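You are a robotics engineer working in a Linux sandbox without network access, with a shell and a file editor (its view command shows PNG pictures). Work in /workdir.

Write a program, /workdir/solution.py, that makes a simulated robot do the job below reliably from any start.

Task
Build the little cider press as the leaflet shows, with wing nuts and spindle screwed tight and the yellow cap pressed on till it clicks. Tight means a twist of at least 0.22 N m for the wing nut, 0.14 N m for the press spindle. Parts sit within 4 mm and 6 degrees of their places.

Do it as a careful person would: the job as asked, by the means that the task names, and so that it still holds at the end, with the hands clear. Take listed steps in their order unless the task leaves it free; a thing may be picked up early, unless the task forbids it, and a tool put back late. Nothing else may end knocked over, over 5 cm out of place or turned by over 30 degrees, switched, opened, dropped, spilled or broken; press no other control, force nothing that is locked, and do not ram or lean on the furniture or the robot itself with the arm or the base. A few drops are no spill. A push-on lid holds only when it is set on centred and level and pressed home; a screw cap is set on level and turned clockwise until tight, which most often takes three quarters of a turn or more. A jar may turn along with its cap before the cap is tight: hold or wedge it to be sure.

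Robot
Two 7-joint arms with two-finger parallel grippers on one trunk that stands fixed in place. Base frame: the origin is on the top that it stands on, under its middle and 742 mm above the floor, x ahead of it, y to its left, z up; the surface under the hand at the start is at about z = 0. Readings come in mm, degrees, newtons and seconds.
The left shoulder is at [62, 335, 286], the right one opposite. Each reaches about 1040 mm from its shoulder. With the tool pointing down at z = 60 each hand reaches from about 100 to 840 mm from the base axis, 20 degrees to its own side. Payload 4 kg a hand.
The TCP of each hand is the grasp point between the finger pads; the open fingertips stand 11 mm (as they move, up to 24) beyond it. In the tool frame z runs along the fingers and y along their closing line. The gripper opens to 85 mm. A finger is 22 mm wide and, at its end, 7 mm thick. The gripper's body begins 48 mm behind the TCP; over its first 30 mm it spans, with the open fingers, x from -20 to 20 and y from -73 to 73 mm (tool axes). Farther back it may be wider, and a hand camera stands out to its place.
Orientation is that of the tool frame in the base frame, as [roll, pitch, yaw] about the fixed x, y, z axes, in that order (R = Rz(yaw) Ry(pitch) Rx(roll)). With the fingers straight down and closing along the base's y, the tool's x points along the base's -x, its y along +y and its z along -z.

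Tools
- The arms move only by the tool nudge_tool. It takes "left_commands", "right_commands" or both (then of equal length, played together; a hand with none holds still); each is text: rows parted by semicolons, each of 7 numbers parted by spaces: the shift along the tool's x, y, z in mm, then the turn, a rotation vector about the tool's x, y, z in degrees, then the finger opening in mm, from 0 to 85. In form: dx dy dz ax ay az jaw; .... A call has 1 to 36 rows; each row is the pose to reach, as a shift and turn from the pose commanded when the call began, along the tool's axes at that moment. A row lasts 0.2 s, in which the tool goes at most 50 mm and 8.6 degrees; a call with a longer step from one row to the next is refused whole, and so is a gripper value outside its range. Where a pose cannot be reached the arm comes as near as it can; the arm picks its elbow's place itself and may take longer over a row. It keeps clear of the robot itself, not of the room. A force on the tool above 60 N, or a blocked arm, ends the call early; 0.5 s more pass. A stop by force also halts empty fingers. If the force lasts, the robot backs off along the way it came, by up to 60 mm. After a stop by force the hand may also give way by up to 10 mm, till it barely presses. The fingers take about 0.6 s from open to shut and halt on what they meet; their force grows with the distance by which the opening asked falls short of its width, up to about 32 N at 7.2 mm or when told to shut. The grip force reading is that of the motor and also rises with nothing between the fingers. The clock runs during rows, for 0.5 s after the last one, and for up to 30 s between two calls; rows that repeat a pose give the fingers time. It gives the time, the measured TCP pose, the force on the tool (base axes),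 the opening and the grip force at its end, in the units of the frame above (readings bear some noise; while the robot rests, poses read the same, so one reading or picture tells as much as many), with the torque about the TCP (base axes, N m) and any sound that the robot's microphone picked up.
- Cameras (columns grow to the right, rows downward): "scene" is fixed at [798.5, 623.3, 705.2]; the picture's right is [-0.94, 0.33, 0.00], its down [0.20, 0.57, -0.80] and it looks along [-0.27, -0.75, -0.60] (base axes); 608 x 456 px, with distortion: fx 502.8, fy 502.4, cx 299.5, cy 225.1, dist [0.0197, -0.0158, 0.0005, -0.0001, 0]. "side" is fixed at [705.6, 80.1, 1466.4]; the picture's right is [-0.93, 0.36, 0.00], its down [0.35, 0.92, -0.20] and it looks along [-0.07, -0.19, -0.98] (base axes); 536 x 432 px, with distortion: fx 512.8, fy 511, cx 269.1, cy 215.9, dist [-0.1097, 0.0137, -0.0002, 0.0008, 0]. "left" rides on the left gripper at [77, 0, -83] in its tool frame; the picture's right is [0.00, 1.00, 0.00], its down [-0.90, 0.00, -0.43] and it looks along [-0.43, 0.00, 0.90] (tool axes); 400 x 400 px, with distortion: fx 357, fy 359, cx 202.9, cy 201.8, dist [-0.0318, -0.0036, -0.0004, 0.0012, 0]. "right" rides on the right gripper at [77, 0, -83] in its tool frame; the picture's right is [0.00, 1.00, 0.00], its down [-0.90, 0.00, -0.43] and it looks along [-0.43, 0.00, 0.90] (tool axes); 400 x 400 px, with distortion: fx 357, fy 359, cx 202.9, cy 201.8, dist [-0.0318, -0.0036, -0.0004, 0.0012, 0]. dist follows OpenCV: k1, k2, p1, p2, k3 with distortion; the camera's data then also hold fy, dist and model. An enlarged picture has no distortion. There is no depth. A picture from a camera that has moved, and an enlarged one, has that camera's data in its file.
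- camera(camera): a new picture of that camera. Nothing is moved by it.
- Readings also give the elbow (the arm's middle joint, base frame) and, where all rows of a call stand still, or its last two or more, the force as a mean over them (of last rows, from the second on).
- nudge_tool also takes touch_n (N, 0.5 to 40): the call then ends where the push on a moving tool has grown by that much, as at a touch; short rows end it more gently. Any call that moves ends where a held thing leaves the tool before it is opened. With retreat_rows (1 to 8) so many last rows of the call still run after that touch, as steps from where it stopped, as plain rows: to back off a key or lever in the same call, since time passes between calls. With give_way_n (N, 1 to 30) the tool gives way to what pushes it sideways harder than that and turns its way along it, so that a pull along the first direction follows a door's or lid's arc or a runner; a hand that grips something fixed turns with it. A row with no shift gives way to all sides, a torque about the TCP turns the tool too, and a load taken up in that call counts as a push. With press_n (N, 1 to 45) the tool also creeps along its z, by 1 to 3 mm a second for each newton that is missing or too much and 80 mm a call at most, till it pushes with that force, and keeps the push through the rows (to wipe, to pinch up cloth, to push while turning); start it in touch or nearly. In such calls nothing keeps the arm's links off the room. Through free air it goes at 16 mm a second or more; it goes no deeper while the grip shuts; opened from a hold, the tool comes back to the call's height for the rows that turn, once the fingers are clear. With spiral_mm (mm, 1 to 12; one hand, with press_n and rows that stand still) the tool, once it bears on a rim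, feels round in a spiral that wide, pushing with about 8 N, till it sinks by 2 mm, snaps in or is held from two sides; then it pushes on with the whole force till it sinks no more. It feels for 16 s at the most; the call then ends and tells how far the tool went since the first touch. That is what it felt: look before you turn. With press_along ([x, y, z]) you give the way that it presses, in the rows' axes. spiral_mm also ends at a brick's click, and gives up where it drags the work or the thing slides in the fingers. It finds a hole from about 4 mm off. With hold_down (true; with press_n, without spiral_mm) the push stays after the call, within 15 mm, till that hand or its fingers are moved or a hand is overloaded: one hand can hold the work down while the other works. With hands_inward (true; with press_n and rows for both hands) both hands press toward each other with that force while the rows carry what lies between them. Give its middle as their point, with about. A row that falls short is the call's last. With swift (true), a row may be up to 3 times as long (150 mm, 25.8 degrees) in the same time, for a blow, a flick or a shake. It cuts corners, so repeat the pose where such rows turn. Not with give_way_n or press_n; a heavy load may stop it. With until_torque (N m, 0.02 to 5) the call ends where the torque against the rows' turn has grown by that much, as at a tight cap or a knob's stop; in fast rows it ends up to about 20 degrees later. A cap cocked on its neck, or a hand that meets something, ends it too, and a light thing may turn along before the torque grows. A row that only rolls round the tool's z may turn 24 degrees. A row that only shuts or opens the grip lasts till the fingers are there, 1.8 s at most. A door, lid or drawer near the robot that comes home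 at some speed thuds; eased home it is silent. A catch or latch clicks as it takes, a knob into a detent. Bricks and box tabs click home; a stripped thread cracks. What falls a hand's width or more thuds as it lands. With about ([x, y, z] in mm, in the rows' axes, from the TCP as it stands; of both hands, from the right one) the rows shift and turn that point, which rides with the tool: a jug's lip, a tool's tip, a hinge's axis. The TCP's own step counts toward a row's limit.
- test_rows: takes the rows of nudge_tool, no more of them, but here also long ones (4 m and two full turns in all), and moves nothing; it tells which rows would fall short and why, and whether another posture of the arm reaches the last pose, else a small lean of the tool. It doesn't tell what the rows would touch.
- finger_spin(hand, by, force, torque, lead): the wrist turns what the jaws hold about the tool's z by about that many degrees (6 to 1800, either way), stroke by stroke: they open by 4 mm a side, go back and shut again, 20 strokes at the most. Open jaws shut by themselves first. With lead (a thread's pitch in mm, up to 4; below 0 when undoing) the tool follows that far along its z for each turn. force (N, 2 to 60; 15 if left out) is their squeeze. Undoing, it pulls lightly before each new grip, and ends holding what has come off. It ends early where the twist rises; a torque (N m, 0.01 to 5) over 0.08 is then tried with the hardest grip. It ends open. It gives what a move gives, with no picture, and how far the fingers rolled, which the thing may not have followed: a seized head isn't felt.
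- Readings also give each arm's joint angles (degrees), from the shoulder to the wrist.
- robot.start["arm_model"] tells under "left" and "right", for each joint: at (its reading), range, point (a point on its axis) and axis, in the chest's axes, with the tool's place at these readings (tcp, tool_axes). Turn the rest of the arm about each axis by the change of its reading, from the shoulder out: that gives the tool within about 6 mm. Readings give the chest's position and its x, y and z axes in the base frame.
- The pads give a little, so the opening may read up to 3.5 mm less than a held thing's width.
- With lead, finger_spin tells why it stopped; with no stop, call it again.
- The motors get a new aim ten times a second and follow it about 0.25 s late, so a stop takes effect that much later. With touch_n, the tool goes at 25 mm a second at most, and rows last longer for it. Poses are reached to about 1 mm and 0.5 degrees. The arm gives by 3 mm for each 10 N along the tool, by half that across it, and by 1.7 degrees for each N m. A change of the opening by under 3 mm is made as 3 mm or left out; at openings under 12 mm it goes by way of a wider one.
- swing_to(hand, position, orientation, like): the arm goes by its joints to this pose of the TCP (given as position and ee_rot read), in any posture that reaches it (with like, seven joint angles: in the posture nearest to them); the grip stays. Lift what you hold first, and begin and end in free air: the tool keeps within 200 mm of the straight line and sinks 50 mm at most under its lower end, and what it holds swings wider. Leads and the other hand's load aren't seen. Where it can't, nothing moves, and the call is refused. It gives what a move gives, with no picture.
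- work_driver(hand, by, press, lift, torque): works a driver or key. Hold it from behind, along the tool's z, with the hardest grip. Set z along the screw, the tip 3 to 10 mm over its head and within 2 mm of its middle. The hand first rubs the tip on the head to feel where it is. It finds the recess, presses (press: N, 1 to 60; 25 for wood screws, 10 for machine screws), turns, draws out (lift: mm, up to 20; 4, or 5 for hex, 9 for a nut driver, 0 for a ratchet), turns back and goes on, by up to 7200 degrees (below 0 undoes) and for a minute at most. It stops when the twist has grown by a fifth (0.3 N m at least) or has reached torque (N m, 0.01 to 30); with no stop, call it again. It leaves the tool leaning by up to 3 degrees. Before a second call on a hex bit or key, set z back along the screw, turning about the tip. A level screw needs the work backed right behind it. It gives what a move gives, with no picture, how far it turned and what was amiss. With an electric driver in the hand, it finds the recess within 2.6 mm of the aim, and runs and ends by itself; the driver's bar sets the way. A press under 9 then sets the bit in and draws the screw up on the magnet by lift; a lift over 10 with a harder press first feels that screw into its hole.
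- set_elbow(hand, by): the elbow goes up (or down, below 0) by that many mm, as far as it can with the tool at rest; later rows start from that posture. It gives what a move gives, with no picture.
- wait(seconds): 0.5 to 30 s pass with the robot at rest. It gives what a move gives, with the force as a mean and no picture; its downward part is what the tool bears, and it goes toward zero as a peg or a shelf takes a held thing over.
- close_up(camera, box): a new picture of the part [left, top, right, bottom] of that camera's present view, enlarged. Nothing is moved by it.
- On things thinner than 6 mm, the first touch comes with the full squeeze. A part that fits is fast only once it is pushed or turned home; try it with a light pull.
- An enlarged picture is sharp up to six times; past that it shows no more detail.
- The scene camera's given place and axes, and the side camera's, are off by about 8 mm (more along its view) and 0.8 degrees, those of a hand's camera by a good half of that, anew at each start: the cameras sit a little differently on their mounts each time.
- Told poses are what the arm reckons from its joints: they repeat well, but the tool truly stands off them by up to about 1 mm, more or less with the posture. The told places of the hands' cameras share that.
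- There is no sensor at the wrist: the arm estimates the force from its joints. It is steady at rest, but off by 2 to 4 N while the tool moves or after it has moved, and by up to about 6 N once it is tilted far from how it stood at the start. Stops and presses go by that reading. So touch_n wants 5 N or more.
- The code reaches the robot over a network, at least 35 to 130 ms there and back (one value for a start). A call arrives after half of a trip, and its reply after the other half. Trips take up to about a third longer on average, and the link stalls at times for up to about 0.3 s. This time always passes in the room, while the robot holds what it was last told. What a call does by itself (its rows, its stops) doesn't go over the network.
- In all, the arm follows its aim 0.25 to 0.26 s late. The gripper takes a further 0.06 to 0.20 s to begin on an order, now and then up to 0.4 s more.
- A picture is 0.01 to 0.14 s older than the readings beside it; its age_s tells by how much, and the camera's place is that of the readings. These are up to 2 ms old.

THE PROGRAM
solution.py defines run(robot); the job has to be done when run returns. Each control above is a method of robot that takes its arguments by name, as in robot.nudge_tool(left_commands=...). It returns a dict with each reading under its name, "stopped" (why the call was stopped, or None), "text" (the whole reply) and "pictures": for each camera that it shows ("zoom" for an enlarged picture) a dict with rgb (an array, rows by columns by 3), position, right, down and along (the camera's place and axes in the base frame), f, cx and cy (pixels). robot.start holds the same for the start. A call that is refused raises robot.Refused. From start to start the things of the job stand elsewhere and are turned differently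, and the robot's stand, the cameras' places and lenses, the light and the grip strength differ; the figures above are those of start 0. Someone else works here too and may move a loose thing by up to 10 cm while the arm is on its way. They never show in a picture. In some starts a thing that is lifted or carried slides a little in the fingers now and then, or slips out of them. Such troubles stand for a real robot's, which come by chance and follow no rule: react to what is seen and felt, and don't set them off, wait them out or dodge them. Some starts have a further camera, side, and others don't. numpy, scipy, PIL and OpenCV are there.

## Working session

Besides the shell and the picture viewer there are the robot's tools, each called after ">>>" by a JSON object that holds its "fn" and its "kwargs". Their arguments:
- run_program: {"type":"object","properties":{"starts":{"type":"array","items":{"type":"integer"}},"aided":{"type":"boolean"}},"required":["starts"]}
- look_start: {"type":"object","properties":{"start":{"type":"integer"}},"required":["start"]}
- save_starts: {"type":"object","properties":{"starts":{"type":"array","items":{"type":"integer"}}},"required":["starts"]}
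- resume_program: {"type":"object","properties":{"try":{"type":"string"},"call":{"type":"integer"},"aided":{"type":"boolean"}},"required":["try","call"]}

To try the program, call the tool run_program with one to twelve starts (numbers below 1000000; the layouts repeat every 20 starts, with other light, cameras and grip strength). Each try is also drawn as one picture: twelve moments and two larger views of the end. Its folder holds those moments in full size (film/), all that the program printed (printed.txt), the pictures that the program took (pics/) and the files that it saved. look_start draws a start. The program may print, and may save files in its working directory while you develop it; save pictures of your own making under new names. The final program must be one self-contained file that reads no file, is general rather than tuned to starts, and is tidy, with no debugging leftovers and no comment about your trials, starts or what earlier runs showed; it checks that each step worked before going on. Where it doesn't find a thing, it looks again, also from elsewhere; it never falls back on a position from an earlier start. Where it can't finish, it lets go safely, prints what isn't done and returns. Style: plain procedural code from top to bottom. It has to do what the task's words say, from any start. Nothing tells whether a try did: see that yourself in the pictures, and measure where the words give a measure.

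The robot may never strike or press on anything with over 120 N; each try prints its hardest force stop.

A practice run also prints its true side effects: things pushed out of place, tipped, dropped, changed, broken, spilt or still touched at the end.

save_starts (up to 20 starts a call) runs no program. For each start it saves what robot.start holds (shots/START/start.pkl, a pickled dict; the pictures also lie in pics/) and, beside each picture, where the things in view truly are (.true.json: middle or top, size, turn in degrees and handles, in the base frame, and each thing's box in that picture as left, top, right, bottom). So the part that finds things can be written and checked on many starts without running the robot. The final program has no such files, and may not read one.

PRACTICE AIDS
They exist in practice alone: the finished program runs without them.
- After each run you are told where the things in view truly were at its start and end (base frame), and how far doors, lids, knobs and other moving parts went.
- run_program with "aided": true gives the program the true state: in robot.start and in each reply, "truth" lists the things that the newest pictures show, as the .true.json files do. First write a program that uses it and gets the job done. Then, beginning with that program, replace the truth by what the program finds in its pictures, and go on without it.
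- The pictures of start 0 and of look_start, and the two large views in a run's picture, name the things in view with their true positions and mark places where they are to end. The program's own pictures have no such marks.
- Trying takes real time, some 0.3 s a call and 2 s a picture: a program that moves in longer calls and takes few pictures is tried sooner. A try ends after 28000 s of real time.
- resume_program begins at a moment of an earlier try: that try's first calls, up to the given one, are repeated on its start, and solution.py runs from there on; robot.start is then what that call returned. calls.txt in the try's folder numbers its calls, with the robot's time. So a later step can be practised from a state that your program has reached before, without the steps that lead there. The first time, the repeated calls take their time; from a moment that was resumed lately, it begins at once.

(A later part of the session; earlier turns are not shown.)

>>> {"fn": "run_program", "kwargs": {"starts": [42,43,44,45,46,47,48,49,50,51,52,53]}}

```text
start 42: the program ran to its end; ended at 1827 s after 923 calls; force stops 0; side effects: none; picture: runs/029_start42/film.png
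truly, at the start (base frame, mm): oak stave middle [577.0, -480.0, 65.0], turned 90.0 degrees; oak stave middle [577.0, -434.0, 65.0], turned 90.0 degrees; oak stave middle [577.0, -388.0, 65.0], turned 90.0 degrees; oak stave middle [577.0, -342.0, 65.0], turned 90.0 degrees; oak stave middle [577.0, -296.0, 65.0], turned 90.0 degrees; oak stave middle [509.0, -480.0, 65.0], turned 90.0 degrees; oak stave middle [509.0, -434.0, 65.0], turned 90.0 degrees; oak stave middle [509.0, -388.0, 65.0], turned 90.0 degrees; oak stave middle [509.0, -342.0, 65.0], turned 90.0 degrees; oak stave middle [509.0, -296.0, 65.0], turned 90.0 degrees; steel hoop middle [380.0, -385.0, 24.0], turned 90.0 degrees; pressing plate middle [360.0, 135.0, 41.0], turned 90.0 degrees; pressing block middle [345.0, 270.0, 40.0], turned 90.0 degrees; cross beam middle [565.0, -95.0, 22.0], turned 90.0 degrees; press handle middle [465.0, 165.0, 19.0], turned 90.0 degrees; wing nut middle [555.0, 180.0, 24.0], turned 90.0 degrees
truly, at the end (base frame, mm): oak stave middle [440.0, -143.0, 91.0], turned -54.0 degrees; oak stave middle [405.0, -155.0, 91.0], turned -90.0 degrees; oak stave middle [462.0, -77.0, 91.0], turned -162.0 degrees; oak stave middle [440.0, -47.0, 91.0], turned -126.0 degrees; oak stave middle [348.0, -76.0, 91.0], turned -18.0 degrees; oak stave middle [462.0, -113.0, 91.0], turned 162.0 degrees; oak stave middle [370.0, -143.0, 91.0], turned -126.0 degrees; oak stave middle [348.0, -113.0, 91.0], turned -162.0 degrees; oak stave middle [370.0, -46.0, 91.0], turned 126.0 degrees; oak stave middle [405.0, -35.0, 91.0], turned 90.0 degrees; steel hoop middle [406.0, -95.0, 135.0], turned 120.0 degrees; pressing plate middle [405.0, -95.0, 87.0], turned 84.0 degrees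; pressing block middle [405.0, -96.0, 100.0], turned 90.0 degrees; cross beam middle [406.0, -95.0, 180.0], turned 90.0 degrees; press handle middle [465.0, 165.0, 19.0], turned 90.0 degrees; wing nut middle [405.0, 13.0, 201.0], turned 125.0 degrees
 386 Trying again: forced drop block.
 593 Trying again: forced drop nut.
 621 Trying again: the right hand did not get to [598. 127.  85.].
solution.py:1688: UserWarning: Gimbal lock detected. Setting third angle to zero since it is not possible to uniquely determine all angles.
  t=_tm.process_time()-t;log(name,fmt(a,r,_F[n:],pre),'cpu %.0f'%t if t>3 else '');return r
 655 Trying again: the nut was not gripped.
 921 Stopped: the nut could not be mounted.
 923 Not done: wing nuts, spindle, handle, cap.

start 43: the program ran to its end; ended at 1614 s after 964 calls; force stops 0; side effects: none; picture: runs/029_start43/film.png
truly, at the start (base frame, mm): oak stave middle [281.0, -323.0, 65.0], turned 45.0 degrees; oak stave middle [313.0, -291.0, 65.0], turned 45.0 degrees; oak stave middle [346.0, -258.0, 65.0], turned 45.0 degrees; oak stave middle [378.0, -225.0, 65.0], turned 45.0 degrees; oak stave middle [411.0, -193.0, 65.0], turned 45.0 degrees; oak stave middle [233.0, -275.0, 65.0], turned 45.0 degrees; oak stave middle [265.0, -242.0, 65.0], turned 45.0 degrees; oak stave middle [298.0, -210.0, 65.0], turned 45.0 degrees; oak stave middle [330.0, -177.0, 65.0], turned 45.0 degrees; oak stave middle [363.0, -145.0, 65.0], turned 45.0 degrees; steel hoop middle [209.0, -117.0, 24.0], turned 45.0 degrees; pressing plate middle [562.0, 265.0, 41.0], turned 45.0 degrees; pressing block middle [647.0, 371.0, 40.0], turned 45.0 degrees; cross beam middle [544.0, -42.0, 22.0], turned 45.0 degrees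; press handle middle [658.0, 212.0, 19.0], turned 45.0 degrees; wing nut middle [732.0, 159.0, 24.0], turned 45.0 degrees
truly, at the end (base frame, mm): oak stave middle [422.0, 12.0, 91.0], turned 81.0 degrees; oak stave middle [389.0, 29.0, 91.0], turned 45.0 degrees; oak stave middle [484.0, 43.0, 91.0], turned -28.0 degrees; oak stave middle [490.0, 80.0, 91.0], turned 9.0 degrees; oak stave middle [441.0, 130.0, 91.0], turned 81.0 degrees; oak stave middle [458.0, 18.0, 91.0], turned 116.0 degrees; oak stave middle [372.0, 62.0, 91.0], turned 9.0 degrees; oak stave middle [378.0, 99.0, 91.0], turned -27.0 degrees; oak stave middle [404.0, 124.0, 91.0], turned 117.0 degrees; oak stave middle [474.0, 113.0, 91.0], turned -135.0 degrees; steel hoop middle [431.0, 71.0, 135.0], turned 44.0 degrees; pressing plate middle [432.0, 71.0, 87.0], turned -10.0 degrees; pressing block middle [432.0, 71.0, 100.0], turned -135.0 degrees; cross beam middle [431.0, 71.0, 180.0], turned 45.0 degrees; press handle middle [432.0, 71.0, 213.0], turned -132.0 degrees; wing nut middle [508.0, 147.0, 201.0], turned -91.0 degrees
 362 Trying again: forced drop plate.
 465 Trying again: forced drop nut.
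 878 Trying again: forced drop cap.
 903 Trying again: the cap is not where it was seen.
 964 The press is built.

start 44: the program ran to its end; ended at 2167 s after 1029 calls; force stops 0; side effects: none; picture: runs/029_start44/film.png
truly, at the start (base frame, mm): oak stave middle [281.0, -323.0, 65.0], turned 45.0 degrees; oak stave middle [313.0, -291.0, 65.0], turned 45.0 degrees; oak stave middle [346.0, -258.0, 65.0], turned 45.0 degrees; oak stave middle [378.0, -226.0, 65.0], turned 45.0 degrees; oak stave middle [411.0, -193.0, 65.0], turned 45.0 degrees; oak stave middle [233.0, -275.0, 65.0], turned 45.0 degrees; oak stave middle [265.0, -243.0, 65.0], turned 45.0 degrees; oak stave middle [298.0, -210.0, 65.0], turned 45.0 degrees; oak stave middle [330.0, -177.0, 65.0], turned 45.0 degrees; oak stave middle [363.0, -145.0, 65.0], turned 45.0 degrees; steel hoop middle [209.0, -117.0, 24.0], turned 45.0 degrees; pressing plate middle [562.0, 265.0, 41.0], turned 45.0 degrees; pressing block middle [647.0, 371.0, 40.0], turned 45.0 degrees; cross beam middle [544.0, -42.0, 22.0], turned 45.0 degrees; press handle middle [658.0, 212.0, 19.0], turned 45.0 degrees; wing nut middle [732.0, 159.0, 24.0], turned 45.0 degrees
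truly, at the end (base frame, mm): oak stave middle [422.0, 12.0, 91.0], turned 81.0 degrees; oak stave middle [389.0, 28.0, 91.0], turned 45.0 degrees; oak stave middle [485.0, 44.0, 91.0], turned -27.0 degrees; oak stave middle [491.0, 80.0, 91.0], turned 9.0 degrees; oak stave middle [441.0, 130.0, 91.0], turned 81.0 degrees; oak stave middle [459.0, 17.0, 91.0], turned 117.0 degrees; oak stave middle [372.0, 62.0, 91.0], turned 8.0 degrees; oak stave middle [378.0, 99.0, 91.0], turned -27.0 degrees; oak stave middle [404.0, 125.0, 91.0], turned 116.0 degrees; oak stave middle [474.0, 114.0, 91.0], turned -135.0 degrees; steel hoop middle [431.0, 70.0, 135.0], turned -106.0 degrees; pressing plate middle [431.0, 71.0, 87.0], turned 73.0 degrees; pressing block middle [431.0, 72.0, 100.0], turned 45.0 degrees; cross beam middle [431.0, 71.0, 180.0], turned 45.0 degrees; press handle middle [658.0, 212.0, 19.0], turned 45.0 degrees; wing nut middle [508.0, 147.0, 201.0], turned -100.0 degrees
 362 Trying again: forced drop plate.
 416 Trying again: the block was not gripped.
 724 Trying again: forced drop spindle.
1028 Stopped: the spindle could not be mounted.
1029 Not done: spindle, handle, cap.

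start 45: the program ran to its end; ended at 1585 s after 900 calls; force stops 0; side effects: none; picture: runs/029_start45/film.png
truly, at the start (base frame, mm): oak stave middle [281.0, -323.0, 65.0], turned 45.0 degrees; oak stave middle [313.0, -291.0, 65.0], turned 45.0 degrees; oak stave middle [346.0, -258.0, 65.0], turned 45.0 degrees; oak stave middle [378.0, -225.0, 65.0], turned 45.0 degrees; oak stave middle [411.0, -193.0, 65.0], turned 45.0 degrees; oak stave middle [233.0, -275.0, 65.0], turned 45.0 degrees; oak stave middle [265.0, -242.0, 65.0], turned 45.0 degrees; oak stave middle [298.0, -210.0, 65.0], turned 45.0 degrees; oak stave middle [330.0, -177.0, 65.0], turned 45.0 degrees; oak stave middle [363.0, -145.0, 65.0], turned 45.0 degrees; steel hoop middle [209.0, -117.0, 24.0], turned 45.0 degrees; pressing plate middle [562.0, 265.0, 41.0], turned 45.0 degrees; pressing block middle [647.0, 371.0, 40.0], turned 45.0 degrees; cross beam middle [544.0, -42.0, 22.0], turned 45.0 degrees; press handle middle [658.0, 212.0, 19.0], turned 45.0 degrees; wing nut middle [732.0, 159.0, 24.0], turned 45.0 degrees
truly, at the end (base frame, mm): oak stave middle [422.0, 12.0, 91.0], turned 81.0 degrees; oak stave middle [389.0, 29.0, 91.0], turned 45.0 degrees; oak stave middle [485.0, 44.0, 91.0], turned -27.0 degrees; oak stave middle [490.0, 80.0, 91.0], turned 9.0 degrees; oak stave middle [441.0, 130.0, 91.0], turned 81.0 degrees; oak stave middle [458.0, 18.0, 91.0], turned 117.0 degrees; oak stave middle [372.0, 62.0, 91.0], turned 9.0 degrees; oak stave middle [378.0, 99.0, 91.0], turned -27.0 degrees; oak stave middle [404.0, 124.0, 91.0], turned 117.0 degrees; oak stave middle [474.0, 113.0, 91.0], turned -135.0 degrees; steel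 hoop middle [431.0, 72.0, 135.0], turned 48.0 degrees; pressing plate middle [432.0, 71.0, 87.0], turned 51.0 degrees; pressing block middle [432.0, 72.0, 100.0], turned 45.0 degrees; cross beam middle [431.0, 71.0, 180.0], turned 45.0 degrees; press handle middle [431.0, 71.0, 213.0], turned 44.0 degrees; wing nut middle [508.0, 148.0, 201.0], turned -142.0 degrees
 243 Trying again: forced drop stave.
 444 Trying again: forced drop beam.
 615 Trying again: forced drop nut.
 900 The press is built.

start 46: the program ran to its end; ended at 1588 s after 919 calls; force stops 0; side effects: none; picture: runs/029_start46/film.png
truly, at the start (base frame, mm): oak stave middle [281.0, -323.0, 65.0], turned 45.0 degrees; oak stave middle [313.0, -291.0, 65.0], turned 45.0 degrees; oak stave middle [346.0, -258.0, 65.0], turned 45.0 degrees; oak stave middle [378.0, -225.0, 65.0], turned 45.0 degrees; oak stave middle [411.0, -193.0, 65.0], turned 45.0 degrees; oak stave middle [233.0, -275.0, 65.0], turned 45.0 degrees; oak stave middle [265.0, -242.0, 65.0], turned 45.0 degrees; oak stave middle [298.0, -210.0, 65.0], turned 45.0 degrees; oak stave middle [330.0, -177.0, 65.0], turned 45.0 degrees; oak stave middle [363.0, -145.0, 65.0], turned 45.0 degrees; steel hoop middle [209.0, -117.0, 24.0], turned 45.0 degrees; pressing plate middle [562.0, 265.0, 41.0], turned 45.0 degrees; pressing block middle [647.0, 371.0, 40.0], turned 45.0 degrees; cross beam middle [544.0, -42.0, 22.0], turned 45.0 degrees; press handle middle [658.0, 212.0, 19.0], turned 45.0 degrees; wing nut middle [732.0, 159.0, 24.0], turned 45.0 degrees
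truly, at the end (base frame, mm): oak stave middle [422.0, 12.0, 91.0], turned 82.0 degrees; oak stave middle [389.0, 29.0, 91.0], turned 45.0 degrees; oak stave middle [485.0, 44.0, 91.0], turned -27.0 degrees; oak stave middle [490.0, 80.0, 91.0], turned 9.0 degrees; oak stave middle [441.0, 130.0, 91.0], turned 81.0 degrees; oak stave middle [458.0, 17.0, 91.0], turned 117.0 degrees; oak stave middle [373.0, 62.0, 91.0], turned 9.0 degrees; oak stave middle [378.0, 98.0, 91.0], turned -27.0 degrees; oak stave middle [404.0, 124.0, 91.0], turned 117.0 degrees; oak stave middle [474.0, 113.0, 91.0], turned -135.0 degrees; steel hoop middle [431.0, 72.0, 135.0], turned 49.0 degrees; pressing plate middle [432.0, 71.0, 87.0], turned 34.0 degrees; pressing block middle [432.0, 70.0, 100.0], turned 45.0 degrees; cross beam middle [432.0, 71.0, 180.0], turned 45.0 degrees; press handle middle [433.0, 71.0, 213.0], turned 43.0 degrees; wing nut middle [508.0, 147.0, 201.0], turned 133.0 degrees
 411 Trying again: forced drop beam.
 472 Trying again: forced drop nut.
 727 Trying again: forced drop spindle.
 919 The press is built.

start 47: the program ran to its end; ended at 1608 s after 727 calls; force stops 0; side effects: none; picture: runs/029_start47/film.png
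truly, at the start (base frame, mm): oak stave middle [627.0, -530.0, 65.0], turned 90.0 degrees; oak stave middle [627.0, -484.0, 65.0], turned 90.0 degrees; oak stave middle [627.0, -438.0, 65.0], turned 90.0 degrees; oak stave middle [627.0, -392.0, 65.0], turned 90.0 degrees; oak stave middle [627.0, -346.0, 65.0], turned 90.0 degrees; oak stave middle [559.0, -530.0, 65.0], turned 90.0 degrees; oak stave middle [559.0, -484.0, 65.0], turned 90.0 degrees; oak stave middle [559.0, -438.0, 65.0], turned 90.0 degrees; oak stave middle [559.0, -392.0, 65.0], turned 90.0 degrees; oak stave middle [559.0, -346.0, 65.0], turned 90.0 degrees; steel hoop middle [430.0, -435.0, 24.0], turned 90.0 degrees; pressing plate middle [410.0, 85.0, 41.0], turned 90.0 degrees; pressing block middle [395.0, 220.0, 40.0], turned 90.0 degrees; cross beam middle [615.0, -145.0, 22.0], turned 90.0 degrees; press handle middle [515.0, 115.0, 19.0], turned 90.0 degrees; wing nut middle [605.0, 130.0, 24.0], turned 90.0 degrees
truly, at the end (base frame, mm): oak stave middle [626.0, -530.0, 65.0], turned 90.0 degrees; oak stave middle [626.0, -484.0, 65.0], turned 90.0 degrees; oak stave middle [626.0, -438.0, 65.0], turned 90.0 degrees; oak stave middle [626.0, -392.0, 65.0], turned 90.0 degrees; oak stave middle [397.0, -127.0, 91.0], turned 162.0 degrees; oak stave middle [558.0, -530.0, 65.0], turned 90.0 degrees; oak stave middle [558.0, -484.0, 65.0], turned 90.0 degrees; oak stave middle [558.0, -438.0, 65.0], turned 90.0 degrees; oak stave middle [505.0, -358.0, 31.0], turned 0.0 degrees; oak stave middle [454.0, -85.0, 91.0], turned -90.0 degrees; steel hoop middle [429.0, -435.0, 24.0], turned 90.0 degrees; pressing plate middle [410.0, 85.0, 41.0], turned 90.0 degrees; pressing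 block middle [395.0, 220.0, 40.0], turned 90.0 degrees; cross beam middle [615.0, -145.0, 22.0], turned 90.0 degrees; press handle middle [515.0, 115.0, 19.0], turned 90.0 degrees; wing nut middle [605.0, 130.0, 24.0], turned 90.0 degrees
 180 Trying again: the stave slipped out of the fingers.
 222 Trying again: the stave was not gripped.
 264 Trying again: the stave was not gripped.
 306 Trying again: the stave was not gripped.
 348 Trying again: the stave was not gripped.
 390 Trying again: the stave was not gripped.
 432 Trying again: the stave was not gripped.
 474 Trying again: the stave was not gripped.
 516 Trying again: the stave was not gripped.
 558 Trying again: the stave was not gripped.
 600 Trying again: the stave was not gripped.
 642 Trying again: the stave was not gripped.
 684 Trying again: the stave was not gripped.
 726 Trying again: the stave was not gripped.
 726 Stopped: the stave could not be mounted.
 727 Not done: staves, hoop, plate, block, beam, wing nuts, spindle, handle, cap.

start 48: the program ran to its end; ended at 1805 s after 1004 calls; force stops 0; side effects: none; picture: runs/029_start48/film.png
truly, at the start (base frame, mm): oak stave middle [281.0, -323.0, 65.0], turned 45.0 degrees; oak stave middle [313.0, -291.0, 65.0], turned 45.0 degrees; oak stave middle [346.0, -258.0, 65.0], turned 45.0 degrees; oak stave middle [378.0, -225.0, 65.0], turned 45.0 degrees; oak stave middle [411.0, -193.0, 65.0], turned 45.0 degrees; oak stave middle [233.0, -275.0, 65.0], turned 45.0 degrees; oak stave middle [265.0, -242.0, 65.0], turned 45.0 degrees; oak stave middle [298.0, -210.0, 65.0], turned 45.0 degrees; oak stave middle [330.0, -177.0, 65.0], turned 45.0 degrees; oak stave middle [363.0, -145.0, 65.0], turned 45.0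 degrees; steel hoop middle [209.0, -117.0, 24.0], turned 45.0 degrees; pressing plate middle [562.0, 265.0, 41.0], turned 45.0 degrees; pressing block middle [647.0, 371.0, 40.0], turned 45.0 degrees; cross beam middle [544.0, -42.0, 22.0], turned 45.0 degrees; press handle middle [658.0, 212.0, 19.0], turned 45.0 degrees; wing nut middle [732.0, 159.0, 24.0], turned 45.0 degrees
truly, at the end (base frame, mm): oak stave middle [422.0, 12.0, 91.0], turned -99.0 degrees; oak stave middle [389.0, 28.0, 91.0], turned 45.0 degrees; oak stave middle [485.0, 44.0, 91.0], turned -27.0 degrees; oak stave middle [490.0, 80.0, 91.0], turned 9.0 degrees; oak stave middle [440.0, 130.0, 91.0], turned 81.0 degrees; oak stave middle [459.0, 18.0, 91.0], turned 117.0 degrees; oak stave middle [372.0, 62.0, 91.0], turned 9.0 degrees; oak stave middle [378.0, 98.0, 91.0], turned -27.0 degrees; oak stave middle [404.0, 124.0, 91.0], turned 117.0 degrees; oak stave middle [474.0, 113.0, 91.0], turned -135.0 degrees; steel hoop middle [431.0, 71.0, 135.0], turned 46.0 degrees; pressing plate middle [432.0, 70.0, 87.0], turned 44.0 degrees; pressing block middle [431.0, 70.0, 100.0], turned -135.0 degrees; cross beam middle [432.0, 71.0, 180.0], turned 45.0 degrees; press handle middle [432.0, 71.0, 213.0], turned 35.0 degrees; wing nut middle [508.0, 147.0, 201.0], turned -104.0 degrees
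 319 Trying again: forced drop stave.
 415 Trying again: the block is not where it was seen.
 446 Trying again: forced drop block.
 477 Trying again: the block needs another grip.
 512 Trying again: the block needs another grip.
 711 Trying again: forced drop nut.
1004 The press is built.

start 49: the program ran to its end; ended at 2102 s after 1094 calls; force stops 0; side effects: none; picture: runs/029_start49/film.png
truly, at the start (base frame, mm): oak stave middle [627.0, -530.0, 65.0], turned 90.0 degrees; oak stave middle [627.0, -484.0, 65.0], turned 90.0 degrees; oak stave middle [627.0, -438.0, 65.0], turned 90.0 degrees; oak stave middle [627.0, -392.0, 65.0], turned 90.0 degrees; oak stave middle [627.0, -346.0, 65.0], turned 90.0 degrees; oak stave middle [559.0, -530.0, 65.0], turned 90.0 degrees; oak stave middle [559.0, -484.0, 65.0], turned 90.0 degrees; oak stave middle [559.0, -438.0, 65.0], turned 90.0 degrees; oak stave middle [559.0, -392.0, 65.0], turned 90.0 degrees; oak stave middle [559.0, -346.0, 65.0], turned 90.0 degrees; steel hoop middle [430.0, -435.0, 24.0], turned 90.0 degrees; pressing plate middle [410.0, 85.0, 41.0], turned 90.0 degrees; pressing block middle [395.0, 220.0, 40.0], turned 90.0 degrees; cross beam middle [615.0, -145.0, 22.0], turned 90.0 degrees; press handle middle [515.0, 115.0, 19.0], turned 90.0 degrees; wing nut middle [605.0, 130.0, 24.0], turned 90.0 degrees
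truly, at the end (base frame, mm): oak stave middle [490.0, -193.0, 91.0], turned 126.0 degrees; oak stave middle [455.0, -204.0, 91.0], turned -90.0 degrees; oak stave middle [512.0, -126.0, 91.0], turned -162.0 degrees; oak stave middle [490.0, -96.0, 91.0], turned -126.0 degrees; oak stave middle [398.0, -126.0, 91.0], turned -18.0 degrees; oak stave middle [512.0, -163.0, 91.0], turned 162.0 degrees; oak stave middle [420.0, -193.0, 91.0], turned -126.0 degrees; oak stave middle [398.0, -163.0, 91.0], turned -162.0 degrees; oak stave middle [420.0, -96.0, 91.0], turned 126.0 degrees; oak stave middle [455.0, -85.0, 91.0], turned -90.0 degrees; steel hoop middle [456.0, -144.0, 135.0], turned 121.0 degrees; pressing plate middle [455.0, -145.0, 87.0], turned 89.0 degrees; pressing block middle [456.0, -145.0, 100.0], turned 90.0 degrees; cross beam middle [455.0, -145.0, 180.0], turned 90.0 degrees; press handle middle [455.0, -144.0, 213.0], turned 94.0 degrees; wing nut middle [455.0, -37.0, 201.0], turned -19.0 degrees
 166 Trying again: the stave slipped out of the fingers.
 216 Trying again: the stave needs another grip.
 390 Trying again: the stave slipped out of the fingers.
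 504 Trying again: forced drop plate.
 562 Trying again: forced drop block.
 644 Trying again: forced drop nut.
 797 Trying again: the nut lies askew in the fingers.
1094 The press is built.

start 50: the program ran to its end; ended at 1788 s after 739 calls; force stops 0; side effects: none; picture: runs/029_start50/film.png
truly, at the start (base frame, mm): oak stave middle [627.0, -530.0, 65.0], turned 90.0 degrees; oak stave middle [627.0, -484.0, 65.0], turned 90.0 degrees; oak stave middle [627.0, -438.0, 65.0], turned 90.0 degrees; oak stave middle [627.0, -392.0, 65.0], turned 90.0 degrees; oak stave middle [627.0, -346.0, 65.0], turned 90.0 degrees; oak stave middle [559.0, -530.0, 65.0], turned 90.0 degrees; oak stave middle [559.0, -484.0, 65.0], turned 90.0 degrees; oak stave middle [559.0, -438.0, 65.0], turned 90.0 degrees; oak stave middle [559.0, -392.0, 65.0], turned 90.0 degrees; oak stave middle [559.0, -346.0, 65.0], turned 90.0 degrees; steel hoop middle [430.0, -435.0, 24.0], turned 90.0 degrees; pressing plate middle [410.0, 85.0, 41.0], turned 90.0 degrees; pressing block middle [395.0, 220.0, 40.0], turned 90.0 degrees; cross beam middle [615.0, -145.0, 22.0], turned 90.0 degrees; press handle middle [515.0, 115.0, 19.0], turned 90.0 degrees; wing nut middle [605.0, 130.0, 24.0], turned 90.0 degrees
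truly, at the end (base frame, mm): oak stave middle [490.0, -193.0, 91.0], turned 125.0 degrees; oak stave middle [455.0, -205.0, 91.0], turned -90.0 degrees; oak stave middle [512.0, -127.0, 91.0], turned -163.0 degrees; oak stave middle [490.0, -97.0, 91.0], turned -126.0 degrees; oak stave middle [420.0, -97.0, 91.0], turned 126.0 degrees; oak stave middle [512.0, -164.0, 91.0], turned 162.0 degrees; oak stave middle [420.0, -193.0, 91.0], turned -126.0 degrees; oak stave middle [398.0, -164.0, 91.0], turned -162.0 degrees; oak stave middle [398.0, -126.0, 91.0], turned 162.0 degrees; oak stave middle [455.0, -86.0, 91.0], turned -90.0 degrees; steel hoop middle [455.0, -146.0, 135.0], turned 120.0 degrees; pressing plate middle [328.0, 50.0, 25.0], turned -138.0 degrees; pressing block middle [395.0, 220.0, 40.0], turned 90.0 degrees; cross beam middle [615.0, -145.0, 22.0], turned 90.0 degrees; press handle middle [515.0, 115.0, 19.0], turned 90.0 degrees; wing nut middle [605.0, 130.0, 24.0], turned 90.0 degrees
 223 Trying again: forced drop stave.
 395 Trying again: forced drop plate.
 423 Trying again: the plate lies where the fingers cannot get at it.
 449 Trying again: the plate lies where the fingers cannot get at it.
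 475 Trying again: the plate lies where the fingers cannot get at it.
 501 Trying again: the plate lies where the fingers cannot get at it.
 528 Trying again: the plate lies where the fingers cannot get at it.
 554 Trying again: the plate lies where the fingers cannot get at it.
 580 Trying again: the plate lies where the fingers cannot get at it.
 606 Trying again: the plate lies where the fingers cannot get at it.
 632 Trying again: the plate lies where the fingers cannot get at it.
 659 Trying again: the plate lies where the fingers cannot get at it.
 686 Trying again: the plate lies where the fingers cannot get at it.
 712 Trying again: the plate lies where the fingers cannot get at it.
 738 Trying again: the plate lies where the fingers cannot get at it.
 738 Stopped: the plate could not be mounted.
 739 Not done: plate, block, beam, wing nuts, spindle, handle, cap.

start 51: the program ran to its end; ended at 2890 s after 1311 calls; force stops 0; side effects: none; picture: runs/029_start51/film.png
truly, at the start (base frame, mm): oak stave middle [281.0, -323.0, 65.0], turned 45.0 degrees; oak stave middle [313.0, -291.0, 65.0], turned 45.0 degrees; oak stave middle [346.0, -258.0, 65.0], turned 45.0 degrees; oak stave middle [378.0, -225.0, 65.0], turned 45.0 degrees; oak stave middle [411.0, -193.0, 65.0], turned 45.0 degrees; oak stave middle [233.0, -275.0, 65.0], turned 45.0 degrees; oak stave middle [265.0, -242.0, 65.0], turned 45.0 degrees; oak stave middle [298.0, -210.0, 65.0], turned 45.0 degrees; oak stave middle [330.0, -177.0, 65.0], turned 45.0 degrees; oak stave middle [363.0, -145.0, 65.0], turned 45.0 degrees; steel hoop middle [209.0, -117.0, 24.0], turned 45.0 degrees; pressing plate middle [562.0, 265.0, 41.0], turned 45.0 degrees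; pressing block middle [647.0, 371.0, 40.0], turned 45.0 degrees; cross beam middle [544.0, -42.0, 22.0], turned 45.0 degrees; press handle middle [658.0, 212.0, 19.0], turned 45.0 degrees; wing nut middle [732.0, 159.0, 24.0], turned 45.0 degrees
truly, at the end (base frame, mm): oak stave middle [423.0, 13.0, 91.0], turned 81.0 degrees; oak stave middle [373.0, 61.0, 91.0], turned 9.0 degrees; oak stave middle [379.0, 97.0, 91.0], turned -27.0 degrees; oak stave middle [490.0, 78.0, 91.0], turned 9.0 degrees; oak stave middle [442.0, 130.0, 91.0], turned 81.0 degrees; oak stave middle [389.0, 29.0, 91.0], turned 45.0 degrees; oak stave middle [486.0, 43.0, 91.0], turned -27.0 degrees; oak stave middle [460.0, 17.0, 91.0], turned -63.0 degrees; oak stave middle [405.0, 124.0, 91.0], turned 117.0 degrees; oak stave middle [475.0, 113.0, 91.0], turned -135.0 degrees; steel hoop middle [464.0, 38.0, 110.0], turned -114.0 degrees; pressing plate middle [432.0, 71.0, 87.0], turned 178.0 degrees; pressing block middle [284.0, -81.0, 40.0], turned 164.0 degrees; cross beam middle [545.0, -43.0, 22.0], turned 45.0 degrees; press handle middle [658.0, 212.0, 19.0], turned 45.0 degrees; wing nut middle [733.0, 159.0, 24.0], turned 45.0 degrees
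 238 Trying again: the stave is not home.
 272 Trying again: the stave needs another grip.
 396 Trying again: forced drop stave.
 495 Trying again: forced drop plate.
 530 Trying again: the plate lies where the fingers cannot get at it.
 556 Trying again: the plate lies where the fingers cannot get at it.
 613 Trying again: the plate lies where the fingers cannot get at it.
 649 Trying again: the plate lies where the fingers cannot get at it.
 675 Trying again: the plate lies where the fingers cannot get at it.
 701 Trying again: the plate lies where the fingers cannot get at it.
 814 Trying again: the left hand did not get to [431.  72. 188.].
 854 Trying again: the block needs another grip.
 889 Trying again: the block needs another grip.
 925 Trying again: the block needs another grip.
 960 Trying again: the block needs another grip.
 996 Trying again: the block needs another grip.
solution.py:1436: UserWarning: Gimbal lock detected. Setting third angle to zero since it is not possible to uniquely determine all angles.
  let_go(hand, arm["pinch"]["opening"], stand_off(name, arm["pinch"], arm["grip"]) + 20)
1030 Trying again: the block needs another grip.
1064 Trying again: the block needs another grip.
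1098 Trying again: the block needs another grip.
1139 Trying again: the right hand did not get to [431.  73. 188.].
1178 Trying again: the block needs another grip.
1220 Trying again: the right hand did not get to [431.  73. 187.].
1262 Trying again: the right hand did not get to [431.  73. 188.].
1302 Trying again: the right hand did not get to [431.  73. 187.].
1302 Stopped: the block could not be mounted.
1311 Not done: block, beam, wing nuts, spindle, handle, cap.

start 52: the program ran to its end; ended at 1907 s after 1018 calls; force stops 0; side effects: none; picture: runs/029_start52/film.png
truly, at the start (base frame, mm): oak stave middle [627.0, -530.0, 65.0], turned 90.0 degrees; oak stave middle [627.0, -484.0, 65.0], turned 90.0 degrees; oak stave middle [627.0, -438.0, 65.0], turned 90.0 degrees; oak stave middle [627.0, -392.0, 65.0], turned 90.0 degrees; oak stave middle [627.0, -346.0, 65.0], turned 90.0 degrees; oak stave middle [559.0, -530.0, 65.0], turned 90.0 degrees; oak stave middle [559.0, -484.0, 65.0], turned 90.0 degrees; oak stave middle [559.0, -438.0, 65.0], turned 90.0 degrees; oak stave middle [559.0, -392.0, 65.0], turned 90.0 degrees; oak stave middle [559.0, -346.0, 65.0], turned 90.0 degrees; steel hoop middle [430.0, -435.0, 24.0], turned 90.0 degrees; pressing plate middle [410.0, 85.0, 41.0], turned 90.0 degrees; pressing block middle [395.0, 220.0, 40.0], turned 90.0 degrees; cross beam middle [615.0, -145.0, 22.0], turned 90.0 degrees; press handle middle [515.0, 115.0, 19.0], turned 90.0 degrees; wing nut middle [605.0, 130.0, 24.0], turned 90.0 degrees
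truly, at the end (base frame, mm): oak stave middle [489.0, -193.0, 91.0], turned 125.0 degrees; oak stave middle [454.0, -205.0, 91.0], turned -90.0 degrees; oak stave middle [512.0, -127.0, 91.0], turned -162.0 degrees; oak stave middle [490.0, -96.0, 91.0], turned 54.0 degrees; oak stave middle [419.0, -96.0, 91.0], turned 126.0 degrees; oak stave middle [511.0, -164.0, 91.0], turned 162.0 degrees; oak stave middle [419.0, -193.0, 91.0], turned -127.0 degrees; oak stave middle [397.0, -163.0, 91.0], turned -162.0 degrees; oak stave middle [397.0, -126.0, 91.0], turned 162.0 degrees; oak stave middle [455.0, -85.0, 91.0], turned -90.0 degrees; steel hoop middle [454.0, -145.0, 135.0], turned 118.0 degrees; pressing plate middle [454.0, -145.0, 87.0], turned 94.0 degrees; pressing block middle [454.0, -145.0, 100.0], turned 90.0 degrees; cross beam middle [454.0, -144.0, 180.0], turned 90.0 degrees; press handle middle [455.0, -144.0, 213.0], turned 89.0 degrees; wing nut middle [455.0, -37.0, 201.0], turned 68.0 degrees
 160 Trying again: forced drop stave.
 246 Trying again: forced drop stave.
 337 Trying again: the stave cannot be set in as it lies in the fingers.
 721 Trying again: forced drop nut.
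1018 The press is built.

start 53: the program ran to its end; ended at 1965 s after 1104 calls; force stops 0; side effects: none; picture: runs/029_start53/film.png
truly, at the start (base frame, mm): oak stave middle [281.0, -323.0, 65.0], turned 45.0 degrees; oak stave middle [313.0, -291.0, 65.0], turned 45.0 degrees; oak stave middle [346.0, -258.0, 65.0], turned 45.0 degrees; oak stave middle [378.0, -225.0, 65.0], turned 45.0 degrees; oak stave middle [411.0, -193.0, 65.0], turned 45.0 degrees; oak stave middle [233.0, -275.0, 65.0], turned 45.0 degrees; oak stave middle [265.0, -242.0, 65.0], turned 45.0 degrees; oak stave middle [298.0, -210.0, 65.0], turned 45.0 degrees; oak stave middle [330.0, -177.0, 65.0], turned 45.0 degrees; oak stave middle [363.0, -145.0, 65.0], turned 45.0 degrees; steel hoop middle [209.0, -117.0, 24.0], turned 45.0 degrees; pressing plate middle [562.0, 265.0, 41.0], turned 45.0 degrees; pressing block middle [647.0, 371.0, 40.0], turned 45.0 degrees; cross beam middle [544.0, -42.0, 22.0], turned 45.0 degrees; press handle middle [658.0, 212.0, 19.0], turned 45.0 degrees; wing nut middle [732.0, 159.0, 24.0], turned 45.0 degrees
truly, at the end (base frame, mm): oak stave middle [422.0, 12.0, 91.0], turned 81.0 degrees; oak stave middle [372.0, 62.0, 91.0], turned 9.0 degrees; oak stave middle [485.0, 44.0, 91.0], turned -28.0 degrees; oak stave middle [491.0, 80.0, 91.0], turned 8.0 degrees; oak stave middle [441.0, 130.0, 91.0], turned 81.0 degrees; oak stave middle [389.0, 29.0, 91.0], turned 45.0 degrees; oak stave middle [459.0, 18.0, 91.0], turned -63.0 degrees; oak stave middle [378.0, 98.0, 91.0], turned -27.0 degrees; oak stave middle [404.0, 125.0, 91.0], turned 117.0 degrees; oak stave middle [474.0, 113.0, 91.0], turned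 -135.0 degrees; steel hoop middle [432.0, 71.0, 135.0], turned 45.0 degrees; pressing plate middle [431.0, 71.0, 87.0], turned 49.0 degrees; pressing block middle [431.0, 70.0, 100.0], turned 45.0 degrees; cross beam middle [432.0, 71.0, 180.0], turned 45.0 degrees; press handle middle [432.0, 72.0, 213.0], turned -134.0 degrees; wing nut middle [508.0, 147.0, 201.0], turned -66.0 degrees
 242 Trying again: the stave slipped out of the fingers.
 311 Trying again: the stave is not home.
 345 Trying again: the stave needs another grip.
 503 Trying again: the block is not where it was seen.
 534 Trying again: the block slipped out of the fingers.
 590 Trying again: forced drop beam.
 760 Trying again: forced drop nut.
 789 Trying again: the nut slipped out of the fingers.
 927 Trying again: forced drop spindle.
1104 The press is built.
```

```bash
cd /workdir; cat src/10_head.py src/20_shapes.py
```

```text
"""Builds the little cider press in the leaflet's order.

Poses are 4 x 4 matrices in the base frame, in mm. Parts are found by matching the edges of their
shapes in the hand cameras' pictures; those cameras are first calibrated on the press's own floor.
The press's frame has x through the posts and y pointing away from the robot.
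"""
import contextlib
import functools
import itertools

import cv2
import numpy as np
from scipy.optimize import least_squares
from scipy.spatial import ConvexHull
from scipy.spatial.distance import cdist
from scipy.spatial.transform import Rotation

inv = np.linalg.inv
norm = np.linalg.norm

HANDS = ("left", "right")
SHOULDER = {"left": np.array([62.0, 335.0, 286.0]), "right": np.array([62.0, -335.0, 286.0])}
PARK = {"left": (440.0, 490.0, 335.0), "right": (440.0, -490.0, 335.0)}
UPPER_ARM, FOREARM, HAND_LENGTH, REACH, STEEPEST_LEAN = 421.0, 314.0, 310.0, 722.0, 57.0
BARRED = 1000
MOST_SEARCHES = 36

# Heights above the table, and radii about the press's axis.
BOARD, FLOOR, SHOULDERS, BEAM_TOP, POST_TOP, LEAFLET_TOP = 12.0, 58.0, 170.0, 190.0, 204.0, 285.0
STAVE_RADIUS, POST_RADIUS, HOOP_RADIUS = 60.0, 108.0, 65.0

# The parts in the leaflet's order: how many there are, the height of the underside when it is home, how far
# above that the part first meets the press (mouth), and how far down it must be before it is let go (rest).
PARTS = {name: dict(zip(("count", "home", "mouth", "rest"), values)) for name, values in {
    "stave": (10, 38, 20, 16),
    "hoop": (1, 123.3, 20, 15),
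    "plate": (1, FLOOR, 89, 4),
    "block": (1, 72, 44, 4),
    "beam": (1, SHOULDERS, 34, 4),
    "nut": (2, BEAM_TOP, 14, 11.5),
    "spindle": (1, 134.5, 55.5, 14),
    "handle": (1, 206, 24, 4),
    "cap": (1, 220.2, 10, 6),
}.items()}

# Where the fingers can pinch a part, the best way first: the yaw across the pinch, the width, the opening to come
# with, the fingertips' height, and the faces that the pads meet (half their length, 0 if round; bottom; top).
PINCHES = {name: [dict(zip(("yaw", "width", "opening", "hold", "length", "low", "high"), way)) for way in ways] for name, ways in {
    "stave": [(90, 30, 46, 93, 4, 3, 102), (0, 12, 28, 93, 13, 3, 102)],
    "hoop": [(0, 15, 40, 11, 8, 0, 23)],
    "plate": [(0, 16, 44, 36, 0, 14, 54)],
    "block": [(0, 40, 64, 34, 34, 0, 53), (90, 68, 84, 34, 20, 0, 53)],
    "beam": [(0, 34, 60, 3, 128, 0, 20)],
    "nut": [(0, 20, 44, 2.5, 1, 0, 12), (90, 43, 60, 9, 1.5, 10, 21), (69, 42, 58, 1, 2, 13, 22), (111, 42, 58, 1, 2, 13, 22)],
    "spindle": [(0, 32, 58, 59.5, 0, 55.5, 71.5)],
    "handle": [(0, 24, 50, 2.5, 16, 0, 14)],
    "cap": [(0, 22, 48, 2, 0, 0, 14)],
}.items()}
REVERSIBLE = ("stave", "beam", "handle")

# The tilts and spins at which the small parts come to rest. On its side, a nut has one wing tip on the ground.
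RESTS = {"nut": ((0, 0), (90, 69), (90, 111), (180, 0)), "cap": ((0, 0), (90, 0), (180, 0))}

# For screwing: the thread's lead; the twist in N m that ends the fast strokes; when it is tight, as counts of last
# readings with their mean; and the width, opening and fingertips' height of the pinch while it is loose and once it
# is seated. The pads may slip on the spindle's round head, so it is tightened by its square.
THREADS = {
    "nut": {"lead": 1.5, "alarm": 0.35, "limits": ((1, 0.7), (2, 0.48)), "loose": (20, 62, 2.5), "seated": (20, 62, 2.5)},
    "spindle": {"lead": 1.75, "alarm": 0.28, "limits": ((1, 0.65), (2, 0.42), (5, 0.3)), "loose": (32, 46, 59.5), "seated": (12, 34, 74.5)},
}

state = {}


class Failure(Exception):
    """A step cannot be done."""


class Trouble(Failure):
    """A step did not work, and may be tried again."""


# ---------------------------------------------------------------- poses

def pose(x=0.0, y=0.0, z=0.0, yaw=0.0, pitch=0.0, roll=0.0):
    angles = np.radians([yaw, pitch, roll])
    (cy, cp, cr), (sy, sp, sr) = np.cos(angles), np.sin(angles)
    return np.array([[cy * cp, cy * sp * sr - sy * cr, cy * sp * cr + sy * sr, x],
                     [sy * cp, sy * sp * sr + cy * cr, sy * sp * cr - cy * sr, y],
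                     [-sp, cp * sr, cp * cr, z],
                     [0, 0, 0, 1]])


def twist(six):
    """The pose given by a shift and a rotation vector in degrees."""
    matrix = np.eye(4)
    matrix[:3, :3] = cv2.Rodrigues(np.radians(six[3:]))[0]
    matrix[:3, 3] = six[:3]
    return matrix


def six_of(matrix):
    return np.r_[matrix[:3, 3], Rotation.from_matrix(matrix[:3, :3]).as_rotvec(degrees=True)]


def angle_between(a, b):
    return np.degrees(np.arccos(np.clip(a @ b / (norm(a) * norm(b) + 1e-9), -1, 1)))


def yaw_of(matrix):
    return np.degrees(np.arctan2(-matrix[0, 1], matrix[1, 1]))


def tilt_of(matrix):
    return np.degrees(np.arccos(np.clip(matrix[2, 2], -1, 1)))


def wrapped(angle, period=360.0):
    return (angle + period / 2) % period - period / 2


def moved(matrix, points):
    return points @ matrix[:3, :3].T + matrix[:3, 3]


def raised(matrix, height):
    return pose(z=height) @ matrix


def gap(a, b):
    """The level distance between two poses."""
    return norm(a[:2, 3] - b[:2, 3])


def downward(x, y, z, yaw):
    """A tool pose with the fingers straight down and the camera on the side that yaw points to."""
    return pose(x, y, z, yaw, roll=180)


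def heading(tool):
    return wrapped(yaw_of(tool) + 180)
# ---------------------------------------------------------------- shapes
# A shape has convex solids, and marks: edges drawn on faces that look up. Its origin is the middle
# of its underside. An edge point is a row of its place, its direction and its two faces' normals.
# A list of things holds pairs of shape and pose.

def line(a, b, spacing=3.0):
    a, b = np.array(a, float), np.array(b, float)
    count = max(1, round(norm(b - a) / spacing))
    return np.array([[*a + (b - a) * (k + 0.5) / count, *(b - a) / norm(b - a), 0, 0, 1, 0, 0, 0] for k in range(count)])


def outline(corners, spacing=3.0):
    return np.vstack([line(a, b, spacing) for a, b in zip(corners, np.roll(corners, -1, axis=0))])


def circle(radius, z, x=0.0, sides=None, start=0.0):
    sides = sides or int(np.clip(2 * radius, 24, 72))
    angles = np.radians(start + 360 * np.arange(sides) / sides)
    radius = radius * (1 + 3.3 / sides ** 2) if sides > 12 else radius
    return np.c_[x + radius * np.cos(angles), radius * np.sin(angles), np.full(sides, z)]


def oblong(length, width, z, x=0.0, y=0.0):
    return np.array([[x + a * length / 2, y + b * width / 2, z] for a, b in ((1, 1), (-1, 1), (-1, -1), (1, -1))])


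def solid(corners, spacing=3.0):
    corners = np.array(corners, float)
    hull = ConvexHull(corners)
    rows = []
    for face, neighbours in enumerate(hull.neighbors):
        for k, other in enumerate(neighbours):
            first, second = hull.equations[[face, other], :3]
            if other > face and first @ second < 0.99999:
                a, b = corners[np.delete(hull.simplices[face], k)]
                rows += [[*row[:6], *first, *second] for row in line(a, b, spacing)]
    return {"planes": np.unique(hull.equations.round(5), axis=0), "edges": np.array(rows), "corners": corners}


def box(length, width, low, high, x=0.0, y=0.0, spacing=3.0):
    return solid(np.r_[oblong(length, width, low, x, y), oblong(length, width, high, x, y)], spacing)


def turned(*profile, x=0.0, spacing=3.0, sides=None):
    """A round solid from pairs of radius and height."""
    sides = sides or int(np.clip(2 * profile[0][0], 24, 72))
    return solid(np.vstack([circle(radius, z, x, sides) for radius, z in profile]), spacing)


def shape(solids, marks=(), period=0):
    """period is the turn after which it looks the same, 0 for a round thing."""
    edges = np.vstack([*marks] + [part["edges"] for part in solids])
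    points = np.vstack([edges[:, :3]] + [part["corners"] for part in solids])
    middle = (points.min(axis=0) + points.max(axis=0)) / 2
    points = points[np.unique(np.floor(points / 2.5), axis=0, return_index=True)[1]]
    return {"solids": solids, "edges": edges, "points": points, "period": period,
            "height": 2 * middle[2], "middle": middle, "radius": norm(points - middle, axis=1).max()}


def wing(side):
    return solid([[side * x, y, z] for x, z in ((9, 3.2), (19.5, 8.2), (21.8, 20.7), (16, 22.7), (9, 11.7)) for y in (-1.7, 1.7)], 2)


def decagon(apothem):
    return outline(circle(apothem / np.cos(np.pi / 10), FLOOR - 0.3, sides=10, start=18), 8)


STRIPES = [outline(oblong(80, 2.45, FLOOR, y=15 * k), 8) for k in range(-2, 3)]
SHAPES = {
    "stripes": shape([], STRIPES, 180),
    "sockets": shape([], STRIPES + [decagon(53.5), decagon(70), outline(circle(88.5, 51), 8)], 180),
    "base": shape([box(268, 196, BOARD, 27, spacing=8), turned((88, 27), (88, 51), spacing=12, sides=24),
                   turned((72, 51), (72, FLOOR), spacing=12, sides=20)]
                  + [turned(*profile, x=x, spacing=6, sides=12) for x in (-POST_RADIUS, POST_RADIUS)
                     for profile in (((8, 27), (8, SHOULDERS)), ((5, SHOULDERS), (5, POST_TOP)))]),
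    "table": shape([box(3000, 3000, -50, 0, spacing=3000), box(860, 320, -50, BOARD, y=50, spacing=3000)]),
    "leaflet's space": shape([solid(np.r_[oblong(640, 300, 0, y=-280), oblong(640, 215, 285, y=-322)], 40)],
                             [line((-320, -130 - 0.3 * z, z), (320, -130 - 0.3 * z, z), 30) for z in range(45, 286, 60)]
                             + [line((-320, y, 285), (320, y, 285), 40) for y in range(-415, -215, 40)]),
    "leaflet": shape([], [outline(np.array([[210, 0, 2], [-210, 0, 2], [-210, -143, 265], [210, -143, 265]]), 8)]),
    "leaflet's wall": shape([solid([[x, y, z] for x in (-212, 212) for y, z in ((2, 0), (-143, 270), (-160, 0))], 15)],
                            [line((-212, -0.53 * z, z), (212, -0.53 * z, z), 25) for z in range(30, 270, 40)]),
    "stave": shape([solid(np.vstack([oblong(30, width, z) for width, z in ((8, 0), (12, 2), (12, 103), (8, 105))]), 4)],
                   period=180),
    "stave's stand": shape([box(44, 46, 0, 15, spacing=8)]),
    "hoop": shape([turned((75, 0), (71.5, 23), spacing=6)], [outline(circle(57.8, 23), 6)]),
    "hoop's wall": shape([solid(moved(pose(yaw=yaw), np.r_[oblong(14, 34, 0, 65), oblong(14, 34, 23, 65)]), 9)
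                          for yaw in range(0, 360, 30)]),
    "plate": shape([turned((52, 0), (52, 14), spacing=5), turned((8, 14), (8, 54), (5, 58))]),
    "block": shape([box(68, 40, 0, 53.5, spacing=5), turned((15, 53.5), (15, 55.5))], period=180),
    "beam": shape([box(256, 34, 0, 20, spacing=6)],
                  [outline(circle(r, 20, x)) for r, x in ((5.35, -POST_RADIUS), (6.75, 0), (5.35, POST_RADIUS))], 180),
    "nut": shape([turned((10, 0), (10, 12)), wing(1), wing(-1)], [outline(circle(5.3, 12))], 180),
    "spindle": shape([turned((6, 0), (6, 55.5)), turned((15.9, 55.5), (15.9, 71.5)), box(11.8, 11.8, 71.5, 85.7, spacing=2),
                      turned((4, 85.7), (4, 94.2), (2.8, 95.4))], period=90),
    "spindle's stand": shape([turned((18, 0), (18, 40), spacing=8)]),
    "handle": shape([box(31.4, 23.4, 0, 14, spacing=2.5), box(58, 13, 3, 11, 45, spacing=6), box(58, 13, 3, 11, -45, spacing=6)],
                    [outline(oblong(13.4, 13.4, 14), 2.5)], 180),
    "cap": shape([turned((11, 0), (11, 14), (6.3, 17.3), (3, 18))]),
}


def body_of(name):
    """The shape that a part has as an obstacle."""
    return SHAPES.get(name + "'s wall", SHAPES[name])


def middle_of(name, place):
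    return moved(place, SHAPES[name]["middle"])


def upended(name, place):
    return place @ pose(z=SHAPES[name]["height"], roll=180)


def lowest(name, place):
    return moved(place, SHAPES[name]["points"])[:, 2].min()


def fingertips(width):
    """How far the fingertips stand beyond the TCP at this opening."""
    return -32.6 + np.sqrt(57.0 ** 2 - (width / 2 - 5.6) ** 2)


def finger_shape(width):
    """What the fingers and their links may hide from the camera, in the tool frame."""
    tip, solids = fingertips(width), []
    for side in (-1, 1):
        solids.append(box(24, 10, tip - 40, tip + 1, y=side * (width / 2 + 4.2), spacing=99))
        solids.append(solid(np.r_[oblong(28, 16, tip - 20, y=side * (width / 2 + 8)),
                                  oblong(44, 80, tip - 50, y=side * (width / 2 + 38)),
                                  oblong(44, 80, tip - 90, y=side * (width / 2 + 38))], 99))
    return shape(solids)


@functools.cache
def hand_shape(width, opening):
    """The room that the hand, its camera and the wrist take while the fingers go from a width to an opening."""
    tip, travel_each = fingertips(width), (opening - width) / 2 - 2
    middle, knuckle = width / 2 + 2 + travel_each / 2, max(30, opening / 2 + 12)
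    solids = [solid(np.r_[oblong(40, 2 * knuckle + 40, -48), oblong(40, 146, -78)], 9),
              box(168, 90, -200, -75, 16, spacing=15), turned((52, -370), (52, -200), spacing=25, sides=12)]
    for side in (-1, 1):
        solids.append(box(22, 7.5 + travel_each, tip - 20, tip, y=side * (middle + 3.75), spacing=4))
        solids.append(solid(np.r_[oblong(22, 14 + travel_each, tip - 20, y=side * (middle + 7)),
                                  oblong(40, 40, -48, y=side * knuckle)], 9))
    return shape(solids)


def lowest_of_hand(tool, width=12):
    return moved(tool, hand_shape(width, 85)["points"])[:, 2].min()


def distance_from(thing, points):
    """About the least distance of points in its own frame from a thing; below 0 if one lies inside."""
    points = points[norm(points - thing["middle"], axis=1) < thing["radius"] + 15]
    return min((points @ part["planes"][:, :3].T + part["planes"][:, 3]).max(axis=1).min(initial=15) for part in thing["solids"])


def clearance(thing, place, things):
    """About the least distance between a thing and others, up to 15 mm."""
    least = 15.0
    for other, at in things:
        relative = inv(at) @ place
        if norm(moved(relative, thing["middle"]) - other["middle"]) < thing["radius"] + other["radius"] + 15:
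            least = min(least, distance_from(other, moved(relative, thing["points"])),
                        distance_from(thing, moved(inv(relative), other["points"])))
    return least


def hidden(points, eye, things):
    """Which points the things hide from the eye."""
    result = np.zeros(len(points), bool)
    rays = (points - eye) / norm(points - eye, axis=1, keepdims=True)
    for thing, place in things:
        centre = moved(place, thing["middle"]) - eye
        near = ~result & (centre @ centre - (rays @ centre) ** 2 < thing["radius"] ** 2)
        local, source = moved(inv(place), points[near]), moved(inv(place), eye)
        for part in thing["solids"] if near.any() else ():
            normals, offsets = part["planes"][:, :3], part["planes"][:, 3] + 0.3
            start, end = local @ normals.T + offsets, normals @ source + offsets
            cross = start / (start - end + 1e-9)
            enter = np.where(start > 0, np.where(end > 0, 2, cross), 0).max(axis=1)
            leave = np.where((end > 0) & (start <= 0), cross, 1).min(axis=1)
            result[near] |= enter < leave
    return result


def is_sharp(edges):
    return np.sum(edges[:, 6:9] * edges[:, 9:], axis=1) < 0.9


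def visible_edges(thing, place, view, others=()):
    """The edge points of a thing, in its own frame, that show in the view."""
    edges = thing["edges"]
    to_eye = moved(inv(place), view["pose"][:3, 3]) - edges[:, :3]
    first, second = (np.sum(edges[:, k:k + 3] * to_eye, axis=1) > 0 for k in (6, 9))
    edges = edges[(first != second) | (first & is_sharp(edges))]
    points = moved(place, edges[:, :3])
    shown = in_picture(view, project(view, points))
    edges, points = edges[shown], points[shown]
    return edges[~hidden(points, view["pose"][:3, 3], [(thing, place), *view["fingers"], *others])]


def top_edges(thing, place):
    """Two sets of the edge points that show from above, running across each other, with their directions' angles."""
    edges, up = thing["edges"], place[2, :3]
    first, second = edges[:, 6:9] @ up, edges[:, 9:] @ up
    shown = np.where(is_sharp(edges), np.maximum(first, second) > 0.5, (first > 0) != (second > 0))
    edges = edges[shown & (np.abs(edges[:, 3:6] @ up) < (0.8 if thing["solids"] else 0.9))]
    edges = edges[~hidden(edges[:, :3] + 0.5 * up, 1e5 * up, [(thing, np.eye(4))])]
    along = edges[:, 3:6] @ place[:2, :3].T
    angles = np.arctan2(along[:, 1], along[:, 0])
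    lengthwise = np.cos(2 * angles - np.angle(np.exp(2j * angles).sum())) > 0
    rows = np.c_[moved(place, edges[:, :3]), np.degrees(angles)]
    return [group[np.linspace(0, len(group) - 1, min(len(group), 32)).astype(int)] for group in (rows[lengthwise], rows[~lengthwise])]
```

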